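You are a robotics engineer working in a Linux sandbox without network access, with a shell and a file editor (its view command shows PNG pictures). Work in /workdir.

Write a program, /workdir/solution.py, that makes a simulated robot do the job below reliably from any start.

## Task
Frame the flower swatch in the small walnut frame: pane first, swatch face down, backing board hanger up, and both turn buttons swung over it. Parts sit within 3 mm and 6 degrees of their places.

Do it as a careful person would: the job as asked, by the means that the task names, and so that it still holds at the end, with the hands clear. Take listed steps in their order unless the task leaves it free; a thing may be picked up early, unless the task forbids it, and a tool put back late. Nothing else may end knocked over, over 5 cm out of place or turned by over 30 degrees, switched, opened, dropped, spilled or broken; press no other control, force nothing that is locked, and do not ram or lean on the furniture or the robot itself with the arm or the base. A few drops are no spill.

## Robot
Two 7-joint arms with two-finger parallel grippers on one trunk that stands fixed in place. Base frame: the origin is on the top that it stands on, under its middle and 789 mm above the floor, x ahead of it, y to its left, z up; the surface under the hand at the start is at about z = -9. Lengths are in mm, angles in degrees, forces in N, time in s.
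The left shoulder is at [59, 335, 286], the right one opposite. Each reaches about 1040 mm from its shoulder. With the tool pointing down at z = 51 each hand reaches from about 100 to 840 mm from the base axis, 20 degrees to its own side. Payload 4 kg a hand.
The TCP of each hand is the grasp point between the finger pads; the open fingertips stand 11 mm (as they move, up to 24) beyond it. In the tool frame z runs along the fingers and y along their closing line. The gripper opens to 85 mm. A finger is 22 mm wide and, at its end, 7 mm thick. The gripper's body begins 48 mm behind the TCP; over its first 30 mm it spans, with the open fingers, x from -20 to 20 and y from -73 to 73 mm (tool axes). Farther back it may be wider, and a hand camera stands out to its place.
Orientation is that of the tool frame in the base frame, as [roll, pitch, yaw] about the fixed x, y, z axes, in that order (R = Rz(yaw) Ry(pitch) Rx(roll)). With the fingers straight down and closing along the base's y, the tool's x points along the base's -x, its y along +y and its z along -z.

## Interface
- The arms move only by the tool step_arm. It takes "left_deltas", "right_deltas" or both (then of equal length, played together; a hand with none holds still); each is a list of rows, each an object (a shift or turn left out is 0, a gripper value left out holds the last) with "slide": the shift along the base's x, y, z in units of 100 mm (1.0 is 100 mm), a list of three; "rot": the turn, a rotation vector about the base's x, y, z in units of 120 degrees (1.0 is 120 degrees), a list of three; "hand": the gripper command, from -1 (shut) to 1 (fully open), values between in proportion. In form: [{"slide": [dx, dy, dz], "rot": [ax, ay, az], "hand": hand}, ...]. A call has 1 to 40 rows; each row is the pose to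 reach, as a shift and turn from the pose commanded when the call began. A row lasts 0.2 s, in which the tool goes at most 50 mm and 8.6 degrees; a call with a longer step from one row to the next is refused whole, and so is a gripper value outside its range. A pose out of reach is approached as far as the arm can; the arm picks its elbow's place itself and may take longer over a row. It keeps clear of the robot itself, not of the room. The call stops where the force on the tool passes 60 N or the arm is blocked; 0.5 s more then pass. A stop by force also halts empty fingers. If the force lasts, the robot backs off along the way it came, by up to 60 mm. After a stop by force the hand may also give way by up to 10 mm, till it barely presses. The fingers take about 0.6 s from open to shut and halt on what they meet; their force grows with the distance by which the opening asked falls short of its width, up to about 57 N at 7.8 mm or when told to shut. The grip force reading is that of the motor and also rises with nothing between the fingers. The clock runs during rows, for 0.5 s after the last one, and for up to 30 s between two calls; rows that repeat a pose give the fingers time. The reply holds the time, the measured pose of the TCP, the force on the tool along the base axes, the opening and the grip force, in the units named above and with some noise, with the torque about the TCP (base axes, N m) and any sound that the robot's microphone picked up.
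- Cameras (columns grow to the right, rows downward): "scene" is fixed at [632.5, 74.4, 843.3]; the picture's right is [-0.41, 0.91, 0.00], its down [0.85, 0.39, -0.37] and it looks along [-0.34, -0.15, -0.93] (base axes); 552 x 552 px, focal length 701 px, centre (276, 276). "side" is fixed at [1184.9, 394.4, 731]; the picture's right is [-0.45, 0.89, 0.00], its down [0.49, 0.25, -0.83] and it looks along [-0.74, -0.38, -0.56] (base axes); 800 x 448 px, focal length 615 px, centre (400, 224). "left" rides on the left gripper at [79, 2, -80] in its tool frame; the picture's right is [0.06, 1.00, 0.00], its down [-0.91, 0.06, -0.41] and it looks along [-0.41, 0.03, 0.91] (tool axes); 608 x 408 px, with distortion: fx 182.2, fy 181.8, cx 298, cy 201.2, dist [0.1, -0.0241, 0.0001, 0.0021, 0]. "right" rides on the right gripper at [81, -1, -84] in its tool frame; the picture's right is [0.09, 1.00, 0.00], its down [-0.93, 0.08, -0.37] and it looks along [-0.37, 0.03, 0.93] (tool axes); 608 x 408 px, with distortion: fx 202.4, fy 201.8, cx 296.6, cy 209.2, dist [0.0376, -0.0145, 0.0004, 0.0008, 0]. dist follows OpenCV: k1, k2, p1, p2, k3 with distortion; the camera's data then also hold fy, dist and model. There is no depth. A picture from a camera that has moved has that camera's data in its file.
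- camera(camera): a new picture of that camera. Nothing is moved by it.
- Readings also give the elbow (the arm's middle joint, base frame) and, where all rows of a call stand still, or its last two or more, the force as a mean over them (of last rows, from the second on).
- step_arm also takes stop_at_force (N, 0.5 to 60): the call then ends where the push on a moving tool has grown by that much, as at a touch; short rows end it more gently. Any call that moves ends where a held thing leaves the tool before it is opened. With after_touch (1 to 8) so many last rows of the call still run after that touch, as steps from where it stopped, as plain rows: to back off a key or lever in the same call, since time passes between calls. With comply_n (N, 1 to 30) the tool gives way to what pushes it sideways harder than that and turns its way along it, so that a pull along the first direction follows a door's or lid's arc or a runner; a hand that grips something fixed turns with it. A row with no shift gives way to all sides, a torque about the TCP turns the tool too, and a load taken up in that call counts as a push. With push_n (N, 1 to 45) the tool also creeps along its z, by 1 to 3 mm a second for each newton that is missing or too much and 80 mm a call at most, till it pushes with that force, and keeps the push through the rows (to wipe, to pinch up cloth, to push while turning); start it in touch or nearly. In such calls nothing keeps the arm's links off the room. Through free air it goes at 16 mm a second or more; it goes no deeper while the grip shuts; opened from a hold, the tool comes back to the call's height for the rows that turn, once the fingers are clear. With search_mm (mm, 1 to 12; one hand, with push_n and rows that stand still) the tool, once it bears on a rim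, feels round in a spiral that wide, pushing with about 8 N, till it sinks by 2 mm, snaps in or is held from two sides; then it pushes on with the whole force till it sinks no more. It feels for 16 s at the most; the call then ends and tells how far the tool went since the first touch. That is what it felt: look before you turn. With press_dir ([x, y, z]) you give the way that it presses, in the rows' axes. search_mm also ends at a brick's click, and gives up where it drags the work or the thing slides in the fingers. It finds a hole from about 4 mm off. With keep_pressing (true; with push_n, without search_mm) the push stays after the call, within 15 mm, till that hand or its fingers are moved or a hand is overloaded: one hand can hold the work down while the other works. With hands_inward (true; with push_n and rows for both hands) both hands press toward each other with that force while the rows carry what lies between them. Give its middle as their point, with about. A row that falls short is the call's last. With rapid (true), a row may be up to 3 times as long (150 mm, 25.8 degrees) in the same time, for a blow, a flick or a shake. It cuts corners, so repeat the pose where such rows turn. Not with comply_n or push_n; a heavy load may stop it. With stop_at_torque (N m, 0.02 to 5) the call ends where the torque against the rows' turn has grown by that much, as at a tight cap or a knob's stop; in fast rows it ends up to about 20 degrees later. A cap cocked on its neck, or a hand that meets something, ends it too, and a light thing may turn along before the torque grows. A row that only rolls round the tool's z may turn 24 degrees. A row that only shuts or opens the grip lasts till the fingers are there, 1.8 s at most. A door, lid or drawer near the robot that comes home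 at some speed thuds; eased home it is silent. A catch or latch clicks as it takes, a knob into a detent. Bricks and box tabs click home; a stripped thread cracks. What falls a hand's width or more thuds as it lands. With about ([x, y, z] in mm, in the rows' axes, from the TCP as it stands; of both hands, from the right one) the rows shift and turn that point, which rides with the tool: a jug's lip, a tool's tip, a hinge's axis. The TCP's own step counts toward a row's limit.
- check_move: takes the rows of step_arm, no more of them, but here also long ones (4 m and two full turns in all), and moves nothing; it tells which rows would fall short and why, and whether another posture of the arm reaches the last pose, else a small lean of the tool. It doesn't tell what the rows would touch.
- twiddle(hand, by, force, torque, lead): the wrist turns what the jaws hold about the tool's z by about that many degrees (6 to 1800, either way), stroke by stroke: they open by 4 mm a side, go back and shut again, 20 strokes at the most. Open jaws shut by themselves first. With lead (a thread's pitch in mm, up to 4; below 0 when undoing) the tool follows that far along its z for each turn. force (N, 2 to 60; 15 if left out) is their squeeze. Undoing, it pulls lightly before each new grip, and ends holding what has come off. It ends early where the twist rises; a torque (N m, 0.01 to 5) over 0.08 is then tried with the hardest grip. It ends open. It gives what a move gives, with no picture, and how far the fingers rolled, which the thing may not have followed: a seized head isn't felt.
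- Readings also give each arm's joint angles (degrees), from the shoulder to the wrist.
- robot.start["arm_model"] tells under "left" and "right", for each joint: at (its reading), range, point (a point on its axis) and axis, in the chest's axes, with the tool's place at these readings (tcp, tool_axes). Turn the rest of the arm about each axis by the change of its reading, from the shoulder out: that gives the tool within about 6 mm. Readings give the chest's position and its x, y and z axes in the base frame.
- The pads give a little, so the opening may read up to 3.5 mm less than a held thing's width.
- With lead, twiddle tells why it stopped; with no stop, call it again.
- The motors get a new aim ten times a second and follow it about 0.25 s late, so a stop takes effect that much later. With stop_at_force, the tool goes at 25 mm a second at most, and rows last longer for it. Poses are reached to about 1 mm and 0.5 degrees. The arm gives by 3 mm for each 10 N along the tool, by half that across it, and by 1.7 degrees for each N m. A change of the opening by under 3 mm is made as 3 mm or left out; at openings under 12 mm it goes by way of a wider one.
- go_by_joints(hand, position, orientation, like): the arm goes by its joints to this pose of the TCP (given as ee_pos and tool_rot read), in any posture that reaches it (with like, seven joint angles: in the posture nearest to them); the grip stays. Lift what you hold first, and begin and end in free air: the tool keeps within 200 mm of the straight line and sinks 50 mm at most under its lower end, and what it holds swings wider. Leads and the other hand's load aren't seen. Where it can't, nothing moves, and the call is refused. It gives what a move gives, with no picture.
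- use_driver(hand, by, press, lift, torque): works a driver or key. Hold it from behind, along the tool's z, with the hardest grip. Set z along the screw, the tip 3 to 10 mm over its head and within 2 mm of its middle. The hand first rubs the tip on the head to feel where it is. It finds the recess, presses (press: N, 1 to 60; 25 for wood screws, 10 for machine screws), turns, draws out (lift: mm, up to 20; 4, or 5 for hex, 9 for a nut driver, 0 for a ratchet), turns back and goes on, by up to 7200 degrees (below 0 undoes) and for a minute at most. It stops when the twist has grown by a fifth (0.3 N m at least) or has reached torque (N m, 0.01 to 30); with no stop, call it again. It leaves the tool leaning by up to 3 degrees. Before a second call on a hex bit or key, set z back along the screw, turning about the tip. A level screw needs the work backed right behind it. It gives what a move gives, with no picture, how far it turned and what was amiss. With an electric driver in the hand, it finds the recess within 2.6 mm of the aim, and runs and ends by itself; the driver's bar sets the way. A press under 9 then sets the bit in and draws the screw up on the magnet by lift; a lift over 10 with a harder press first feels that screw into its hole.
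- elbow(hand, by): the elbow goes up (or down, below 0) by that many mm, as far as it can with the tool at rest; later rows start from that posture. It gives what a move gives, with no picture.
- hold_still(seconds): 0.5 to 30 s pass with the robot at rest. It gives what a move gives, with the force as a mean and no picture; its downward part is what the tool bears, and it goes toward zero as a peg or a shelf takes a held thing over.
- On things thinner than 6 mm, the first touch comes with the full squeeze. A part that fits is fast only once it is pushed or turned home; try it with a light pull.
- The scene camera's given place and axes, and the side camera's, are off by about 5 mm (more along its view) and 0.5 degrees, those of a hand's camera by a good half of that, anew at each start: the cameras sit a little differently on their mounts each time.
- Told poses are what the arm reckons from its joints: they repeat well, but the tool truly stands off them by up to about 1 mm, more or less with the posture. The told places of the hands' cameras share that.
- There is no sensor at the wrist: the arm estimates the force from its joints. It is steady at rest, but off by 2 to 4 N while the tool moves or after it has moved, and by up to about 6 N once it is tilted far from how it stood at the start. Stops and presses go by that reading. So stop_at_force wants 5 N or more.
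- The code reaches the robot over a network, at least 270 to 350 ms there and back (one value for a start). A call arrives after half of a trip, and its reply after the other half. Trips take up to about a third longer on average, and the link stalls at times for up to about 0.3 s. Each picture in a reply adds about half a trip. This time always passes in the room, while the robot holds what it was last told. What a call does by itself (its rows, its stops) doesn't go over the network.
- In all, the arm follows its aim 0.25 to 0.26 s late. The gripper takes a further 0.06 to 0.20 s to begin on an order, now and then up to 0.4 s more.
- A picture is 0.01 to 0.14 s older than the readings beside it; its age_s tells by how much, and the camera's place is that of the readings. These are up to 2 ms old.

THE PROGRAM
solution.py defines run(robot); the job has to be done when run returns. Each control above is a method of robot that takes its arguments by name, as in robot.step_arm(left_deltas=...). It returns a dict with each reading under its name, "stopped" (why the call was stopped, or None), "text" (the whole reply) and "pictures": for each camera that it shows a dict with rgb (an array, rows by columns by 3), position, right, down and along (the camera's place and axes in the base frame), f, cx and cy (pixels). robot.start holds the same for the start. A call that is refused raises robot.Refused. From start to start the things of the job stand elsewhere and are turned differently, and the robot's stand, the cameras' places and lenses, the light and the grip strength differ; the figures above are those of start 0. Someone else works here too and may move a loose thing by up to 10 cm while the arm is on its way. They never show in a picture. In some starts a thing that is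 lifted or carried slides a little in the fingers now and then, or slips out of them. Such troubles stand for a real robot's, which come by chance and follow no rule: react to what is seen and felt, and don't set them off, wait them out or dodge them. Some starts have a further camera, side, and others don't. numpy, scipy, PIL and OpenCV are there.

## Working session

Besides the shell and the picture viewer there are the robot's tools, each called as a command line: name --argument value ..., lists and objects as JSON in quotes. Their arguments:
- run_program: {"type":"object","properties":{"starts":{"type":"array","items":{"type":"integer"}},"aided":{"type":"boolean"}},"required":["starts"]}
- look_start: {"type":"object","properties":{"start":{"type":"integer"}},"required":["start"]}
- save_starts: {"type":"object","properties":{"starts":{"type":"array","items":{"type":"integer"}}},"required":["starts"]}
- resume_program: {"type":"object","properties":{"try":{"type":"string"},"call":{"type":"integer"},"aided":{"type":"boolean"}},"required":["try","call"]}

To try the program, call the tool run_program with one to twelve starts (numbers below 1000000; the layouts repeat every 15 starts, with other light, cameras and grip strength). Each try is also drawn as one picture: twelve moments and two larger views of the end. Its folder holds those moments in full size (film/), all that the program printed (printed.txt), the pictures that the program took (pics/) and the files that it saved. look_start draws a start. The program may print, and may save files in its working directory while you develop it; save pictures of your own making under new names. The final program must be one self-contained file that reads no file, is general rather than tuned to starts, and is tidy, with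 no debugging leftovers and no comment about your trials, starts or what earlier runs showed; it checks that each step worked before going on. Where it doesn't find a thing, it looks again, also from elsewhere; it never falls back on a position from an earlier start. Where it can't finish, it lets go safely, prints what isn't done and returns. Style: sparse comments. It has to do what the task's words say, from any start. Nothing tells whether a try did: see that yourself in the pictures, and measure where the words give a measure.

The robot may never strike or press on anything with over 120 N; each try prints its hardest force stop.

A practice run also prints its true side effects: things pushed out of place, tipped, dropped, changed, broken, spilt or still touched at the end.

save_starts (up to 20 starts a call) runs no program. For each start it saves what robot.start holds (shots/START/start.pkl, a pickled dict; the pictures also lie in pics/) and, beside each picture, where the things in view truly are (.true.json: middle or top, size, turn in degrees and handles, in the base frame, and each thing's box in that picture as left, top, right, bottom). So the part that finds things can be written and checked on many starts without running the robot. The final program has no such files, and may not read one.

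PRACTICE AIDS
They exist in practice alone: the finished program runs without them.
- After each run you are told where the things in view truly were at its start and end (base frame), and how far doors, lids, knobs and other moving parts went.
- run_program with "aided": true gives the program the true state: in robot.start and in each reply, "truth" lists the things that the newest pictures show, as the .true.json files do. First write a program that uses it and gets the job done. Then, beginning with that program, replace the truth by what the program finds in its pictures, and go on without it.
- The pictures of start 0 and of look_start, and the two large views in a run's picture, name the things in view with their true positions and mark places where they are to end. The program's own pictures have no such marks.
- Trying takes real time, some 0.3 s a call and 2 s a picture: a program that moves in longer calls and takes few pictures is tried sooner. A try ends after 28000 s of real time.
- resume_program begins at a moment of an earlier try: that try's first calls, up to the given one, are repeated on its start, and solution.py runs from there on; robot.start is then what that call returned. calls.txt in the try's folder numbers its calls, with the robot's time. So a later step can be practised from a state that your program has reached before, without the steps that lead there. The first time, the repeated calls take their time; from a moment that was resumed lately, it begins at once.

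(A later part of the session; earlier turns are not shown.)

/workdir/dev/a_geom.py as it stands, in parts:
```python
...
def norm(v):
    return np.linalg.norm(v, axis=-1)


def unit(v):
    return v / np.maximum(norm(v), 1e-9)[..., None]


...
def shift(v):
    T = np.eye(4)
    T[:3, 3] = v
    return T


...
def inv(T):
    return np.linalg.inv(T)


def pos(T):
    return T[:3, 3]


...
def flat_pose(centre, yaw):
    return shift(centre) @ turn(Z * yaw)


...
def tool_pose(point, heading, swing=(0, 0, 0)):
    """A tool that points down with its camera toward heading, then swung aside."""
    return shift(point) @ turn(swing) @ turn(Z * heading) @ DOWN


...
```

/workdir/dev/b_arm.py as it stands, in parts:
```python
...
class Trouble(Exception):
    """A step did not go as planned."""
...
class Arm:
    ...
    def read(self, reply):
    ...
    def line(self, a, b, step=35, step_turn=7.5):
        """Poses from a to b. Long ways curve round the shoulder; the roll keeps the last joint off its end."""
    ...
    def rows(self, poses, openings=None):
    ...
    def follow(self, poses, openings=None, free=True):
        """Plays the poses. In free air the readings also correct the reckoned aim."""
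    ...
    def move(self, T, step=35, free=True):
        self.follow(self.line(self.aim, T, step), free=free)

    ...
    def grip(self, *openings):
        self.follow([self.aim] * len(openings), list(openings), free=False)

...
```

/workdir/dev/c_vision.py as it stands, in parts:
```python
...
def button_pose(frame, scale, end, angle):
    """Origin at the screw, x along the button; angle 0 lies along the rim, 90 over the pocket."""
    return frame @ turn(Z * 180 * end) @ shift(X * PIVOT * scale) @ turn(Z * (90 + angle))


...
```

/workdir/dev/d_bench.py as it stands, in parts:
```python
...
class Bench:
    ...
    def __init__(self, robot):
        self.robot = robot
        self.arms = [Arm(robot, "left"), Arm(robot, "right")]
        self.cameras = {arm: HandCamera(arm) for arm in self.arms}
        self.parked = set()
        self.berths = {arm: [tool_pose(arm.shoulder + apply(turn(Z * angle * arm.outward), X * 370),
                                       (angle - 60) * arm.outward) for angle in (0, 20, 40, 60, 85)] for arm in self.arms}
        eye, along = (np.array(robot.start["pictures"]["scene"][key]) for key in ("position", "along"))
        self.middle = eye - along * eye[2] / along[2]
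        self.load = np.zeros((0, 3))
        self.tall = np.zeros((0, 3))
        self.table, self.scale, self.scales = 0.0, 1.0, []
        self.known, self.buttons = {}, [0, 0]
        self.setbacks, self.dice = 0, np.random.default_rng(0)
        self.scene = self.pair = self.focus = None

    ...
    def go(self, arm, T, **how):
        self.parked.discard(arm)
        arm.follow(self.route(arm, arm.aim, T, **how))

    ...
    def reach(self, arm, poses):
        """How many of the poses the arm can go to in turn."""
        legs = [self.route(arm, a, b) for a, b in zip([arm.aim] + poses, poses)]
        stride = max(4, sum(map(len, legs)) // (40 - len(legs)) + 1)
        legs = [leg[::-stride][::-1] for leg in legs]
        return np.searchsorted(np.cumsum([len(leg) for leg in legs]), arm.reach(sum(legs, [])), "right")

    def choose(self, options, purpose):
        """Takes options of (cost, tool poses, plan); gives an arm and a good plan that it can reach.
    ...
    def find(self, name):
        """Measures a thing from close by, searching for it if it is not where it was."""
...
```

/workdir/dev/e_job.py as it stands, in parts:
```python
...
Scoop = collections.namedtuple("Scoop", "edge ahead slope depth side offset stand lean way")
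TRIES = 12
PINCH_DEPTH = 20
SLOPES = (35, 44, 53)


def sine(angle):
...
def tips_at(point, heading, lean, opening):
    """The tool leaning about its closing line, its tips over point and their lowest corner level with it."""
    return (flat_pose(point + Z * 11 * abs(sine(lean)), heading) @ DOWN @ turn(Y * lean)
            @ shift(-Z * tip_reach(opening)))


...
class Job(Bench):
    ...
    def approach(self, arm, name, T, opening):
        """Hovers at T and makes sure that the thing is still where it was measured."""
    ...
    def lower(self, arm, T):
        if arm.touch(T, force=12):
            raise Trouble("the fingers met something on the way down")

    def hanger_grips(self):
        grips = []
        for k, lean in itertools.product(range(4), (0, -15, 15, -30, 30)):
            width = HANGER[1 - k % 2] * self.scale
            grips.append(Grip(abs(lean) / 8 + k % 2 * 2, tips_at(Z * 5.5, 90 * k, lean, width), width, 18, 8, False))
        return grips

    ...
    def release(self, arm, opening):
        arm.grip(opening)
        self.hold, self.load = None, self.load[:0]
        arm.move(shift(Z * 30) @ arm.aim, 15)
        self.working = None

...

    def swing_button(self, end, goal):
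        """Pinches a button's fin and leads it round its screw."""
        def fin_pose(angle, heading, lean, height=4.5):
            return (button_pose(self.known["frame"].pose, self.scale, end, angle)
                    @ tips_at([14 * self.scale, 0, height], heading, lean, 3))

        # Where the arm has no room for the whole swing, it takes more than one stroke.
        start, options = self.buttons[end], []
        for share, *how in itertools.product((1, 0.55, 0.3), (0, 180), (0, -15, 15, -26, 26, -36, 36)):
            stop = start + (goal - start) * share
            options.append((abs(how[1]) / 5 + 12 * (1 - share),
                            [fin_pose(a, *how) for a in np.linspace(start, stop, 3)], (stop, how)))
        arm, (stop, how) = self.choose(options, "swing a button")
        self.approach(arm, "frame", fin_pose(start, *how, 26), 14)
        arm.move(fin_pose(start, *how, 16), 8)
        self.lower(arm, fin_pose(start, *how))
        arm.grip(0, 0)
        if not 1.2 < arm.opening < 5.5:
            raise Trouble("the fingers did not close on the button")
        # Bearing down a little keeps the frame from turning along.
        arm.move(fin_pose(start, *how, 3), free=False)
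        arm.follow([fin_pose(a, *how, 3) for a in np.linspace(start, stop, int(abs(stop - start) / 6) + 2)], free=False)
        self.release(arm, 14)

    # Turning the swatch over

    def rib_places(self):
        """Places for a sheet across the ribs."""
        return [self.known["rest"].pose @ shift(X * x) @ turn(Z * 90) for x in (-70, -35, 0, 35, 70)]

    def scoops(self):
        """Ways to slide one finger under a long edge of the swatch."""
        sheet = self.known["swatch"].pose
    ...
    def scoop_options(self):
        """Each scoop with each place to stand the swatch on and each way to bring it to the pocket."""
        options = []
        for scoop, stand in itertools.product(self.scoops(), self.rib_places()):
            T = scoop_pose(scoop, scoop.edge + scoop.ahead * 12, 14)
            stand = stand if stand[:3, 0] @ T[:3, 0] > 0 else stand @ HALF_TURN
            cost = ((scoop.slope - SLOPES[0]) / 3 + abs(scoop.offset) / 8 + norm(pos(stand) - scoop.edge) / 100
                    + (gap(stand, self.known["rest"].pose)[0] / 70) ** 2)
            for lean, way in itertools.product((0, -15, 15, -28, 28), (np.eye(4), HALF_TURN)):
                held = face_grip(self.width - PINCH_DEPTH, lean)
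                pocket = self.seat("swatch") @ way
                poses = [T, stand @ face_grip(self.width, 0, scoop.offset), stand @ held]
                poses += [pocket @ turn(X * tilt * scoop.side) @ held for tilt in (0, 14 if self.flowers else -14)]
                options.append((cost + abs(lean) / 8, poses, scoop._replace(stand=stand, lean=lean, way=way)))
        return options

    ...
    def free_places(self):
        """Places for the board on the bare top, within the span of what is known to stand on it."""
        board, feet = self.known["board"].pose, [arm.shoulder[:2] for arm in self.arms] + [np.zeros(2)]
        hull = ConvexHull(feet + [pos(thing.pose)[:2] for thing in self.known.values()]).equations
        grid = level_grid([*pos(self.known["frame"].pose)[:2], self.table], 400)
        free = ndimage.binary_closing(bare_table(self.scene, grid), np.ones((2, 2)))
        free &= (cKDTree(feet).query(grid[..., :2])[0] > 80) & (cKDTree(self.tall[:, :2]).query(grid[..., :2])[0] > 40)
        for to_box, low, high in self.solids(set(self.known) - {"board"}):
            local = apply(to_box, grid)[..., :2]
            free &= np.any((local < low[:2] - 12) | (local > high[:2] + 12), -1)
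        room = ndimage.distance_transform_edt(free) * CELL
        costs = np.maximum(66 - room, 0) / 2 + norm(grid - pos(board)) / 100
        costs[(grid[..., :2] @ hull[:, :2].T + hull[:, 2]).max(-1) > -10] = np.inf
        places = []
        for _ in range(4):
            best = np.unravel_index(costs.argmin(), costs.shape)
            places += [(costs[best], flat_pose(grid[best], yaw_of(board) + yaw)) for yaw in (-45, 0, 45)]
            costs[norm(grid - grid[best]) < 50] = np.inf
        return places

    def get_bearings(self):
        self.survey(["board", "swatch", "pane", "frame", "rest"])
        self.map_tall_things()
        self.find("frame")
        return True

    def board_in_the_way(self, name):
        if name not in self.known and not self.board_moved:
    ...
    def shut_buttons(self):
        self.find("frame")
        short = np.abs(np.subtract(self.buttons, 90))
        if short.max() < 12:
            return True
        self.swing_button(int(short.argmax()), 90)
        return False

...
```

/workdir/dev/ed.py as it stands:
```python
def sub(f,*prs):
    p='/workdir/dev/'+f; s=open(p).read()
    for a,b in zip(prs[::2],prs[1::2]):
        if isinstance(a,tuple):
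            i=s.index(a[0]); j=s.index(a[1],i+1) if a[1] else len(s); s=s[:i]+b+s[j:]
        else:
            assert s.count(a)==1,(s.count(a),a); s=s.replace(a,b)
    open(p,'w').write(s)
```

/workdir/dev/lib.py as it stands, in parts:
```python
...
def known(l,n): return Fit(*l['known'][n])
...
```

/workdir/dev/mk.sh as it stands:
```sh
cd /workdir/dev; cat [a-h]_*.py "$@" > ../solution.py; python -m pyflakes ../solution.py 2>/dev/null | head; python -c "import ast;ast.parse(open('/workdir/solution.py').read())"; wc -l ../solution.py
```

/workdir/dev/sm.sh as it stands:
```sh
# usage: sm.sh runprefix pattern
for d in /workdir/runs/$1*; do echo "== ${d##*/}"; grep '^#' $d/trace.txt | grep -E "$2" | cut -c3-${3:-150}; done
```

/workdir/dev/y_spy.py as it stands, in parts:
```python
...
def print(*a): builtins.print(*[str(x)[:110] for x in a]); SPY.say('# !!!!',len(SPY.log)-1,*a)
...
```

run_program --starts '[29,44,59]' --aided true

```text
start 29: the program ran to its end; ended at 500 s after 358 calls; force stops 0; side effects: none; picture: runs/014_start29/film.png
truly, at the start (base frame, mm): small walnut frame middle [204.0, -288.0, 0.0], turned -18.0 degrees; acrylic pane middle [362.0, -455.0, 9.0], turned 104.0 degrees; flower swatch middle [172.0, -457.0, 10.0], turned 92.0 degrees; backing board middle [234.0, -207.0, 14.0], turned 27.0 degrees; pen pot middle [431.0, -66.0, 42.0], turned 136.0 degrees; sponge middle [404.0, 142.0, 9.0]; ribbed rest middle [266.0, -453.0, 1.0], turned 2.0 degrees; glue bottle middle [406.0, -299.0, 80.0], turned 126.0 degrees; teal dotted cotton middle [294.0, -104.0, -7.0], its own corners [[155.0, -241.0, -7.0], [426.0, -242.0, -7.0], [429.0, 29.0, -7.0], [159.0, 31.0, -7.0]], 100% lying open; small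 canvas middle [250.0, -67.0, 1.0], turned -1.0 degrees
truly, at the end (base frame, mm): small walnut frame middle [205.0, -286.0, 0.0], turned -18.0 degrees; acrylic pane middle [205.0, -286.0, -2.0], turned 162.0 degrees; flower swatch middle [205.0, -286.0, 0.0], turned 163.0 degrees; backing board middle [205.0, -286.0, 8.0], turned -17.0 degrees; left turn button middle [159.0, -281.0, 10.0], turned to 26.2 degrees (shut 90.0, open 0.0); right turn button middle [244.0, -299.0, 10.0], turned to 90.0 degrees (shut 90.0, open 0.0); ribbed rest middle [266.0, -454.0, 1.0], turned 2.0 degrees; glue bottle middle [406.0, -299.0, 80.0], turned 126.0 degrees; teal dotted cotton middle [294.0, -104.0, -7.0], its own corners [[155.0, -241.0, -7.0], [426.0, -242.0, -7.0], [429.0, 29.0, -7.0], [159.0, 31.0, -7.0]], 100% lying open; small canvas middle [250.0, -67.0, 1.0], turned -1.0 degrees; pen pot middle [431.0, -66.0, 42.0], turned 136.0 degrees
truly, parts that move: left turn button turns from 90 (shut) to 0 (open) degrees: 0 at the start, 0 to 26.2 on the way, 26.2 at the end; right turn button turns from 90 (shut) to 0 (open) degrees: 0 at the start, 0 to 90 on the way, 90 at the end
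Trying again: neither hand can swing a button
Trying again: neither hand can swing a button
Trying again: neither hand can swing a button
Trying again: neither hand can swing a button
Trying again: neither hand can swing a button
Trying again: neither hand can swing a button
Trying again: neither hand can swing a button
Trying again: neither hand can swing a button
Trying again: neither hand can swing a button
Trying again: neither hand can swing a button
Not done: swinging both buttons over the board

start 44: the program ran to its end; ended at 540 s after 374 calls; force stops 0; side effects: none; picture: runs/014_start44/film.png
truly, at the start (base frame, mm): small walnut frame middle [204.0, -288.0, 0.0], turned -18.0 degrees; acrylic pane middle [362.0, -455.0, 9.0], turned 104.0 degrees; flower swatch middle [172.0, -457.0, 10.0], turned 92.0 degrees; backing board middle [234.0, -207.0, 14.0], turned 27.0 degrees; pen pot middle [431.0, -66.0, 42.0], turned 136.0 degrees; glue bottle middle [406.0, -299.0, 80.0], turned 126.0 degrees; ribbed rest middle [266.0, -453.0, 1.0], turned 2.0 degrees; teal dotted cotton middle [294.0, -104.0, -7.0], its own corners [[155.0, -241.0, -7.0], [426.0, -242.0, -7.0], [429.0, 29.0, -7.0], [159.0, 31.0, -7.0]], 100% lying open; small canvas middle [250.0, -67.0, 1.0], turned -1.0 degrees; sponge middle [404.0, 142.0, 9.0]; right turn button middle [255.0, -294.0, 10.0], turned to 0.0 degrees (shut 90.0, open 0.0)
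truly, at the end (base frame, mm): small walnut frame middle [202.0, -290.0, 0.0], turned -18.0 degrees; acrylic pane middle [201.0, -290.0, -2.0], turned 162.0 degrees; flower swatch middle [201.0, -290.0, 0.0], turned 162.0 degrees; backing board middle [201.0, -290.0, 8.0], turned -18.0 degrees; left turn button middle [157.0, -284.0, 10.0], turned to 30.5 degrees (shut 90.0, open 0.0); right turn button middle [240.0, -302.0, 10.0], turned to 88.7 degrees (shut 90.0, open 0.0); ribbed rest middle [263.0, -454.0, 1.0], turned 2.0 degrees; glue bottle middle [406.0, -299.0, 80.0], turned 126.0 degrees; teal dotted cotton middle [294.0, -104.0, -7.0], its own corners [[155.0, -241.0, -7.0], [426.0, -242.0, -7.0], [429.0, 29.0, -7.0], [159.0, 31.0, -7.0]], 100% lying open; small canvas middle [250.0, -67.0, 1.0], turned -1.0 degrees; pen pot middle [431.0, -66.0, 42.0], turned 136.0 degrees
truly, parts that move: right turn button turns from 90 (shut) to 0 (open) degrees: 0 at the start, 0 to 88.7 on the way, 88.7 at the end; left turn button turns from 90 (shut) to 0 (open) degrees: 0 at the start, 0 to 30.5 on the way, 30.5 at the end
Trying again: neither hand can swing a button
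Trying again: neither hand can swing a button
Trying again: neither hand can swing a button
Trying again: neither hand can swing a button
Trying again: neither hand can swing a button
Trying again: neither hand can swing a button
Trying again: neither hand can swing a button
Trying again: neither hand can swing a button
Trying again: neither hand can swing a button
Trying again: neither hand can swing a button
Not done: swinging both buttons over the board

start 59: the program ran to its end; ended at 509 s after 351 calls; force stops 0; side effects: none; picture: runs/014_start59/film.png
truly, at the start (base frame, mm): small walnut frame middle [205.0, -288.0, 0.0], turned -18.0 degrees; acrylic pane middle [362.0, -455.0, 9.0], turned 104.0 degrees; flower swatch middle [172.0, -457.0, 10.0], turned 92.0 degrees; backing board middle [234.0, -207.0, 14.0], turned 27.0 degrees; pen pot middle [431.0, -66.0, 42.0], turned 136.0 degrees; glue bottle middle [406.0, -299.0, 80.0], turned 126.0 degrees; sponge middle [404.0, 142.0, 9.0]; ribbed rest middle [266.0, -453.0, 1.0], turned 2.0 degrees; teal dotted cotton middle [294.0, -104.0, -7.0], its own corners [[155.0, -241.0, -7.0], [426.0, -242.0, -7.0], [429.0, 29.0, -7.0], [159.0, 31.0, -7.0]], 100% lying open; small canvas middle [250.0, -67.0, 1.0], turned -1.0 degrees
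truly, at the end (base frame, mm): small walnut frame middle [201.0, -292.0, 0.0], turned -19.0 degrees; acrylic pane middle [200.0, -292.0, -2.0], turned -19.0 degrees; flower swatch middle [200.0, -292.0, 0.0], turned 161.0 degrees; backing board middle [200.0, -292.0, 8.0], turned -19.0 degrees; left turn button middle [156.0, -285.0, 10.0], turned to 32.1 degrees (shut 90.0, open 0.0); right turn button middle [239.0, -305.0, 10.0], turned to 88.7 degrees (shut 90.0, open 0.0); ribbed rest middle [265.0, -453.0, 1.0], turned 2.0 degrees; glue bottle middle [406.0, -299.0, 80.0], turned 126.0 degrees; teal dotted cotton middle [294.0, -104.0, -7.0], its own corners [[156.0, -240.0, -7.0], [426.0, -242.0, -7.0], [429.0, 29.0, -7.0], [159.0, 31.0, -7.0]], 100% lying open; small canvas middle [250.0, -67.0, 1.0], turned -1.0 degrees; pen pot middle [431.0, -66.0, 42.0], turned 136.0 degrees
truly, parts that move: left turn button turns from 90 (shut) to 0 (open) degrees: 0 at the start, 0 to 32.1 on the way, 32.1 at the end; right turn button turns from 90 (shut) to 0 (open) degrees: 0 at the start, 0 to 88.7 on the way, 88.7 at the end
Trying again: neither hand can swing a button
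Trying again: neither hand can swing a button
Trying again: neither hand can swing a button
Trying again: neither hand can swing a button
Trying again: neither hand can swing a button
Trying again: neither hand can swing a button
Trying again: neither hand can swing a button
Trying again: neither hand can swing a button
Trying again: neither hand can swing a button
Trying again: neither hand can swing a button
Not done: swinging both buttons over the board
```

```bash
cd /workdir/dev && cat > cm.py <<'E'
import re,sys
t=open(f'/workdir/runs/{sys.argv[1]}/trace.txt').read().split('\n'); i=[k for k,x in enumerate(t) if sys.argv[2] in x][0]; o=[]
for x in t[i-int(sys.argv[3]):i+1]:
    m=re.search(r'check_move (.) (\d+) .*short: row ([\d, ]+) \(row (\d+): ([^;]*); short by ([\d.]+)',x)
    if m: rows=m[3].split(', '); o.append(f"{m[1]}{m[2]}:{rows[0]}-{rows[-1]}/{len(rows)}({m[5].replace('the arm would meet','')[:22]},{m[6]})")
    elif ' t ' in x: o.append(re.sub(r' F .* (\[[^\]]*\]).*',r'\1',re.sub(' +',' ',x[:150])))
print(*o)
E
python cm.py 014_start29 neither 16; sh sm.sh 014_start29 'swing|approach' 90 | tail -6; grep -A3 'approach:frame' ../runs/014_start29/trace.txt | grep swing_button | cut -c1-130 | sed -n '2p;5p'
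```

```text
 find:frame l 14 t 392.0 [256.4, -233.0, 80.8][ 66 58 9 58 -26 76 12]  find:frame l 2 t 393.8 [256.4, -233.0, 80.6][ 66 58 9 58 -26 76 12]  find:frame l 8 t 396.6 [181.7, -274.2, 107.7][ 73 57 10 55 -27 78 3] l18:3-18/16( the other arm,6.0) l18:3-18/16( the other arm,8.0) l24:6-24/19( the other arm,3.0) l18:3-15/13( the other arm,6.0) l24:6-24/19( the other arm,2.0) l18:3-18/16( the other arm,9.0) l24:6-24/19( the other arm,2.0) l24:6-24/19( the other arm,5.0) l26:8-26/19( the other arm,2.0) l20:3-20/16( the other arm,10.0)
!!!! 54 Trying again: neither hand can swing a button
!!!! 56 Trying again: neither hand can swing a button
!!!! 58 Trying again: neither hand can swing a button
!!!! 60 Trying again: neither hand can swing a button
!!!! 62 Trying again: neither hand can swing a button
!!!! 62 Not done: swinging both buttons over the board
   swing_button l 5 t 340.5 [158.2, -270.3, 48.2] F [0.1, -0.9, 0.1] o 14.0 0.1 [ 67  47  -4 104 -89  19 -56]
   pic 42 left swing_button/approach:frame
```

```bash
cd /workdir/dev && cat > z_probe.py <<'E'
def variant(j):
    L,R=j.arms; j.go(R,j.berths[R][-1]); fr=flat_pose([204,-288,6],162); s=.926
    j.go(L,tool_pose([220,-150,120],-60,X*-20))
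    def ok(T): return L.reach(L.line(L.aim,T)[::-3][::-1])==len(L.line(L.aim,T)[::-3])
    for b,d in((4,0),(2,0),(4,20),(4,40)):
        j.go(R,j.berths[R][b]); o=[]
        for h,lean in itertools.product((0,180),(0,-26,26,-38,38)):
            row=''.join('.#'[ok(button_pose(fr@shift(-X*d),s,0,a)@tips_at([13,0,4],h,lean,3))] for a in range(0,91,15))
            if '#' in row: o.append(f'{h}/{lean}:{row}')
        builtins.print(b,d,*o)
    j.run=lambda:0
E
sh mk.sh y_spy.py z_probe.py
```

```text
1457 ../solution.py
```

run_program --starts '[14]' --aided true

```text
start 14: the program ran to its end; ended at 124 s after 286 calls; force stops 0; side effects: none; picture: runs/015_start14/film.png
truly, at the start (base frame, mm): small walnut frame middle [204.0, -288.0, 0.0], turned -18.0 degrees; acrylic pane middle [362.0, -455.0, 9.0], turned 104.0 degrees; flower swatch middle [172.0, -457.0, 10.0], turned 92.0 degrees; backing board middle [234.0, -207.0, 14.0], turned 27.0 degrees; glue bottle middle [406.0, -299.0, 80.0], turned 126.0 degrees; pen pot middle [431.0, -66.0, 42.0], turned 136.0 degrees; ribbed rest middle [266.0, -453.0, 1.0], turned 2.0 degrees; teal dotted cotton middle [294.0, -104.0, -7.0], its own corners [[155.0, -241.0, -7.0], [426.0, -242.0, -7.0], [429.0, 29.0, -7.0], [159.0, 31.0, -7.0]], 100% lying open; small canvas middle [250.0, -67.0, 1.0], turned -1.0 degrees; sponge middle [404.0, 142.0, 9.0]; right turn button middle [255.0, -294.0, 10.0], turned to 0.0 degrees (shut 90.0, open 0.0); left turn button middle [154.0, -282.0, 10.0], turned to 0.0 degrees (shut 90.0, open 0.0)
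truly, at the end (base frame, mm): small walnut frame middle [204.0, -288.0, 0.0], turned -18.0 degrees; acrylic pane middle [362.0, -455.0, 9.0], turned 104.0 degrees; flower swatch middle [172.0, -457.0, 10.0], turned 92.0 degrees; backing board middle [234.0, -207.0, 14.0], turned 27.0 degrees; small canvas middle [250.0, -67.0, 1.0], turned -1.0 degrees; teal dotted cotton middle [294.0, -104.0, -7.0], its own corners [[155.0, -241.0, -7.0], [426.0, -242.0, -7.0], [429.0, 29.0, -7.0], [159.0, 31.0, -7.0]], 100% lying open; left turn button middle [154.0, -282.0, 10.0], turned to 0.0 degrees (shut 90.0, open 0.0); right turn button middle [255.0, -294.0, 10.0], turned to 0.0 degrees (shut 90.0, open 0.0); pen pot middle [431.0, -66.0, 42.0], turned 136.0 degrees; glue bottle middle [406.0, -299.0, 80.0], turned 126.0 degrees; ribbed rest middle [266.0, -453.0, 1.0], turned 2.0 degrees; sponge middle [404.0, 142.0, 9.0]
truly, parts that move: right turn button turns from 90 (shut) to 0 (open) degrees: 0 at the start, 0 to 0 on the way, 0 at the end; left turn button turns from 90 (shut) to 0 (open) degrees: 0 at the start, 0 to 0 on the way, 0 at the end
4 0 0/0:......# 0/-26:.....## 0/26:##..... 0/-38:......# 0/38:###.... 180/0:.....#. 180/-26:##..... 180/26:.....## 180/-38:###.... 180/38:......#
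2 0 0/0:......# 0/-26:.....## 0/26:##..... 0/-38:......# 0/38:###.... 180/0:.....#. 180/-26:##..... 180/26:.....## 180/-38:###.... 180/38:......#
4 20 0/0:....### 0/-26:.....## 0/26:###.... 0/38:###.... 180/0:#...### 180/-26:###.... 180/26:.....## 180/-38:###....
4 40 0/0:####### 0/-26:......# 0/26:######. 0/38:#####.. 180/0:####### 180/-26:######. 180/26:......# 180/-38:#####..
```

```bash
cd /workdir/dev && python - <<'E'
from ed import sub
sub('e_job.py',('    def swing_button(','    # Turning the swatch over'),'''    # The buttons

    def fin_pose(self, end, angle, heading, lean):
        return (button_pose(self.known["frame"].pose, self.scale, end, angle)
                @ tips_at([14 * self.scale, 0, 4.5], heading, lean, 3))

    def lead_fin(self, options, purpose, bear_down):
        """Pinches a button's fin and leads it through the poses of one of the (cost, poses) options."""
        arm, poses = self.choose([(cost, poses[::len(poses) // 2], poses) for cost, poses in options], purpose)
        self.approach(arm, "frame", shift(Z * 22) @ poses[0], 14)
        arm.move(shift(Z * 12) @ poses[0], 8)
        self.lower(arm, poses[0])
        arm.grip(0, 0)
        if not 1.2 < arm.opening < 5.5:
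            raise Trouble("the fingers did not close on the button")
        poses = [shift(-Z * bear_down) @ T for T in poses]
        arm.move(poses[0], free=False)
        arm.follow(poses, free=False)
        self.release(arm, 14)

    def swing_button(self, end, goal):
        """Bearing down keeps the frame from turning along; in a tight spot the swing takes two strokes."""
        start = self.buttons[end]
        count = 2 * int(abs(goal - start) / 12) + 3
        self.lead_fin([(abs(lean) / 5 + 12 * (1 - share),
                        [self.fin_pose(end, start + (goal - start) * t, heading, lean) for t in np.linspace(0, share, count)])
                       for share in (1, 0.5) for heading in (0, 180) for lean in LEANS], "swing a button", 1.5)

    def draw_frame_clear(self):
        """Draws the frame a little way by its far button if it is too near the robot to work on; tells if so."""
        frame = self.known["frame"].pose
        pivots = np.array([pos(button_pose(frame, self.scale, end, 0)) for end in (0, 1)])
        distances = norm(pivots[:, None, :2] - self.feet)
        near, foot = np.unravel_index(distances.argmin(), distances.shape)
        if distances.min() > 136:
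            return False
        way = np.append(unit(pos(frame)[:2] - self.feet[foot]), 0) * min(146 - distances.min(), 40)
        self.lead_fin([(abs(lean) / 5, [shift(way * t) @ self.fin_pose(1 - near, self.buttons[1 - near], heading, lean)
                                        for t in np.linspace(0, 1, 11)])
                       for heading in (0, 180) for lean in LEANS], "draw the frame clear", 0.3)
        return True

''',
'SLOPES = (35, 44, 53)\n','SLOPES = (35, 44, 53)\nLEANS = (0, -15, 15, -28, 28)\n',
'itertools.product((0, -15, 15, -28, 28), (np','itertools.product(LEANS, (np',
'itertools.product(range(4), (0, -15, 15, -30, 30))','itertools.product(range(4), LEANS)',
'''        self.find("frame")
        part = inv(self.seat''','''        self.find("frame")
        if self.draw_frame_clear():
            return False
        part = inv(self.seat''',
'''        self.swing_button(int(short.argmax()), 90)
''','''        if not self.draw_frame_clear():
            self.swing_button(int(short.argmax()), 90)
''',
'''        board, feet = self.known["board"].pose, [arm.shoulder[:2] for arm in self.arms] + [np.zeros(2)]
''','''        board = self.known["board"].pose
''','ConvexHull(feet +','ConvexHull(self.feet +','cKDTree(feet)','cKDTree(self.feet)','TRIES = 12','TRIES = 16')
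sub('d_bench.py','''        self.parked = set()
''','''        self.feet = [arm.shoulder[:2] for arm in self.arms] + [np.zeros(2)]
        self.parked = set()
''')
E
sh mk.sh y_spy.py
```

```text
1469 ../solution.py
```

run_program --starts '[44,74,89]' --aided true

```text
start 44: the program ran to its end; ended at 518 s after 245 calls; force stops 0; side effects: none; picture: runs/016_start44/film.png
truly, at the start (base frame, mm): small walnut frame middle [204.0, -288.0, 0.0], turned -18.0 degrees; acrylic pane middle [362.0, -455.0, 9.0], turned 104.0 degrees; flower swatch middle [172.0, -457.0, 10.0], turned 92.0 degrees; backing board middle [234.0, -207.0, 14.0], turned 27.0 degrees; pen pot middle [431.0, -66.0, 42.0], turned 136.0 degrees; glue bottle middle [406.0, -299.0, 80.0], turned 126.0 degrees; ribbed rest middle [266.0, -453.0, 1.0], turned 2.0 degrees; teal dotted cotton middle [294.0, -104.0, -7.0], its own corners [[155.0, -241.0, -7.0], [426.0, -242.0, -7.0], [429.0, 29.0, -7.0], [159.0, 31.0, -7.0]], 100% lying open; small canvas middle [250.0, -67.0, 1.0], turned -1.0 degrees; sponge middle [404.0, 142.0, 9.0]; right turn button middle [255.0, -294.0, 10.0], turned to 0.0 degrees (shut 90.0, open 0.0)
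truly, at the end (base frame, mm): small walnut frame middle [233.0, -279.0, 0.0], turned -13.0 degrees; acrylic pane middle [232.0, -279.0, -2.0], turned 167.0 degrees; flower swatch middle [232.0, -279.0, 0.0], turned 167.0 degrees; backing board middle [233.0, -279.0, 8.0], turned 167.0 degrees; left turn button middle [193.0, -270.0, 10.0], turned to 89.7 degrees (shut 90.0, open 0.0); right turn button middle [272.0, -288.0, 10.0], turned to 89.9 degrees (shut 90.0, open 0.0); teal dotted cotton middle [294.0, -104.0, -7.0], its own corners [[157.0, -240.0, -7.0], [426.0, -242.0, -7.0], [429.0, 29.0, -7.0], [159.0, 31.0, -7.0]], 100% lying open; small canvas middle [250.0, -67.0, 1.0], turned -1.0 degrees; glue bottle middle [406.0, -299.0, 80.0], turned 126.0 degrees; pen pot middle [431.0, -66.0, 42.0], turned 136.0 degrees; ribbed rest middle [263.0, -453.0, 1.0], turned 2.0 degrees; sponge middle [404.0, 142.0, 9.0]
truly, parts that move: right turn button turns from 90 (shut) to 0 (open) degrees: 0 at the start, 0 to 89.9 on the way, 89.9 at the end; left turn button turns from 90 (shut) to 0 (open) degrees: 0 at the start, 0 to 89.7 on the way, 89.7 at the end
Trying again: stopped in row 16 (left hand): the held thing left the tool; the commanded pose is now the measu
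Trying again: the board is no longer where it was
The swatch is framed.

start 74: the program ran to its end; ended at 492 s after 245 calls; force stops 0; side effects: none; picture: runs/016_start74/film.png
truly, at the start (base frame, mm): small walnut frame middle [204.0, -288.0, 0.0], turned -18.0 degrees; acrylic pane middle [362.0, -455.0, 9.0], turned 104.0 degrees; flower swatch middle [172.0, -457.0, 10.0], turned 92.0 degrees; backing board middle [234.0, -207.0, 14.0], turned 27.0 degrees; pen pot middle [431.0, -66.0, 42.0], turned 136.0 degrees; glue bottle middle [406.0, -299.0, 80.0], turned 126.0 degrees; ribbed rest middle [266.0, -453.0, 1.0], turned 2.0 degrees; teal dotted cotton middle [294.0, -104.0, -7.0], its own corners [[155.0, -241.0, -7.0], [426.0, -242.0, -7.0], [429.0, 29.0, -7.0], [159.0, 31.0, -7.0]], 100% lying open; sponge middle [404.0, 142.0, 9.0]; small canvas middle [250.0, -67.0, 1.0], turned -1.0 degrees; right turn button middle [255.0, -294.0, 10.0], turned to 0.0 degrees (shut 90.0, open 0.0)
truly, at the end (base frame, mm): small walnut frame middle [232.0, -284.0, 0.0], turned -9.0 degrees; acrylic pane middle [231.0, -284.0, -2.0], turned 171.0 degrees; flower swatch middle [231.0, -284.0, 0.0], turned 171.0 degrees; backing board middle [231.0, -284.0, 8.0], turned -8.0 degrees; left turn button middle [192.0, -277.0, 10.0], turned to 90.2 degrees (shut 90.0, open 0.0); right turn button middle [272.0, -290.0, 10.0], turned to 88.5 degrees (shut 90.0, open 0.0); teal dotted cotton middle [294.0, -104.0, -7.0], its own corners [[156.0, -240.0, -7.0], [426.0, -242.0, -7.0], [429.0, 29.0, -7.0], [159.0, 31.0, -7.0]], 100% lying open; small canvas middle [250.0, -67.0, 1.0], turned -1.0 degrees; glue bottle middle [406.0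, -299.0, 80.0], turned 126.0 degrees; ribbed rest middle [262.0, -456.0, 1.0], turned 2.0 degrees; pen pot middle [431.0, -66.0, 42.0], turned 136.0 degrees; sponge middle [404.0, 142.0, 9.0]
truly, parts that move: right turn button turns from 90 (shut) to 0 (open) degrees: 0 at the start, 0 to 88.5 on the way, 88.5 at the end; left turn button turns from 90 (shut) to 0 (open) degrees: 0 at the start, 0 to 90.2 on the way, 90.2 at the end
The swatch is framed.

start 89: the program ran to its end; ended at 443 s after 209 calls; force stops 0; side effects: none; picture: runs/016_start89/film.png
truly, at the start (base frame, mm): small walnut frame middle [205.0, -288.0, 0.0], turned -18.0 degrees; acrylic pane middle [362.0, -455.0, 9.0], turned 104.0 degrees; flower swatch middle [172.0, -457.0, 10.0], turned 92.0 degrees; backing board middle [234.0, -207.0, 14.0], turned 27.0 degrees; pen pot middle [431.0, -66.0, 42.0], turned 136.0 degrees; teal dotted cotton middle [294.0, -104.0, -7.0], its own corners [[155.0, -241.0, -7.0], [426.0, -242.0, -7.0], [429.0, 29.0, -7.0], [159.0, 31.0, -7.0]], 100% lying open; small canvas middle [250.0, -67.0, 1.0], turned -1.0 degrees; ribbed rest middle [266.0, -453.0, 1.0], turned 2.0 degrees; glue bottle middle [406.0, -299.0, 80.0], turned 126.0 degrees; sponge middle [404.0, 142.0, 9.0]; right turn button middle [255.0, -294.0, 10.0], turned to 0.0 degrees (shut 90.0, open 0.0)
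truly, at the end (base frame, mm): small walnut frame middle [231.0, -280.0, 0.0], turned -11.0 degrees; acrylic pane middle [230.0, -280.0, -2.0], turned -11.0 degrees; flower swatch middle [230.0, -280.0, 0.0], turned 169.0 degrees; backing board middle [230.0, -281.0, 8.0], turned -11.0 degrees; left turn button middle [191.0, -272.0, 10.0], turned to 91.0 degrees (shut 90.0, open 0.0); right turn button middle [270.0, -288.0, 10.0], turned to 88.2 degrees (shut 90.0, open 0.0); teal dotted cotton middle [294.0, -104.0, -7.0], its own corners [[156.0, -241.0, -7.0], [426.0, -242.0, -7.0], [429.0, 29.0, -7.0], [159.0, 31.0, -7.0]], 100% lying open; small canvas middle [250.0, -67.0, 1.0], turned -1.0 degrees; glue bottle middle [406.0, -299.0, 80.0], turned 126.0 degrees; ribbed rest middle [262.0, -453.0, 1.0], turned 2.0 degrees; pen pot middle [431.0, -66.0, 42.0], turned 136.0 degrees; sponge middle [404.0, 142.0, 9.0]
truly, parts that move: right turn button turns from 90 (shut) to 0 (open) degrees: 0 at the start, 0 to 88.2 on the way, 88.2 at the end; left turn button turns from 90 (shut) to 0 (open) degrees: 0 at the start, 0 to 91.1 on the way, 91 at the end
The swatch is framed.
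```

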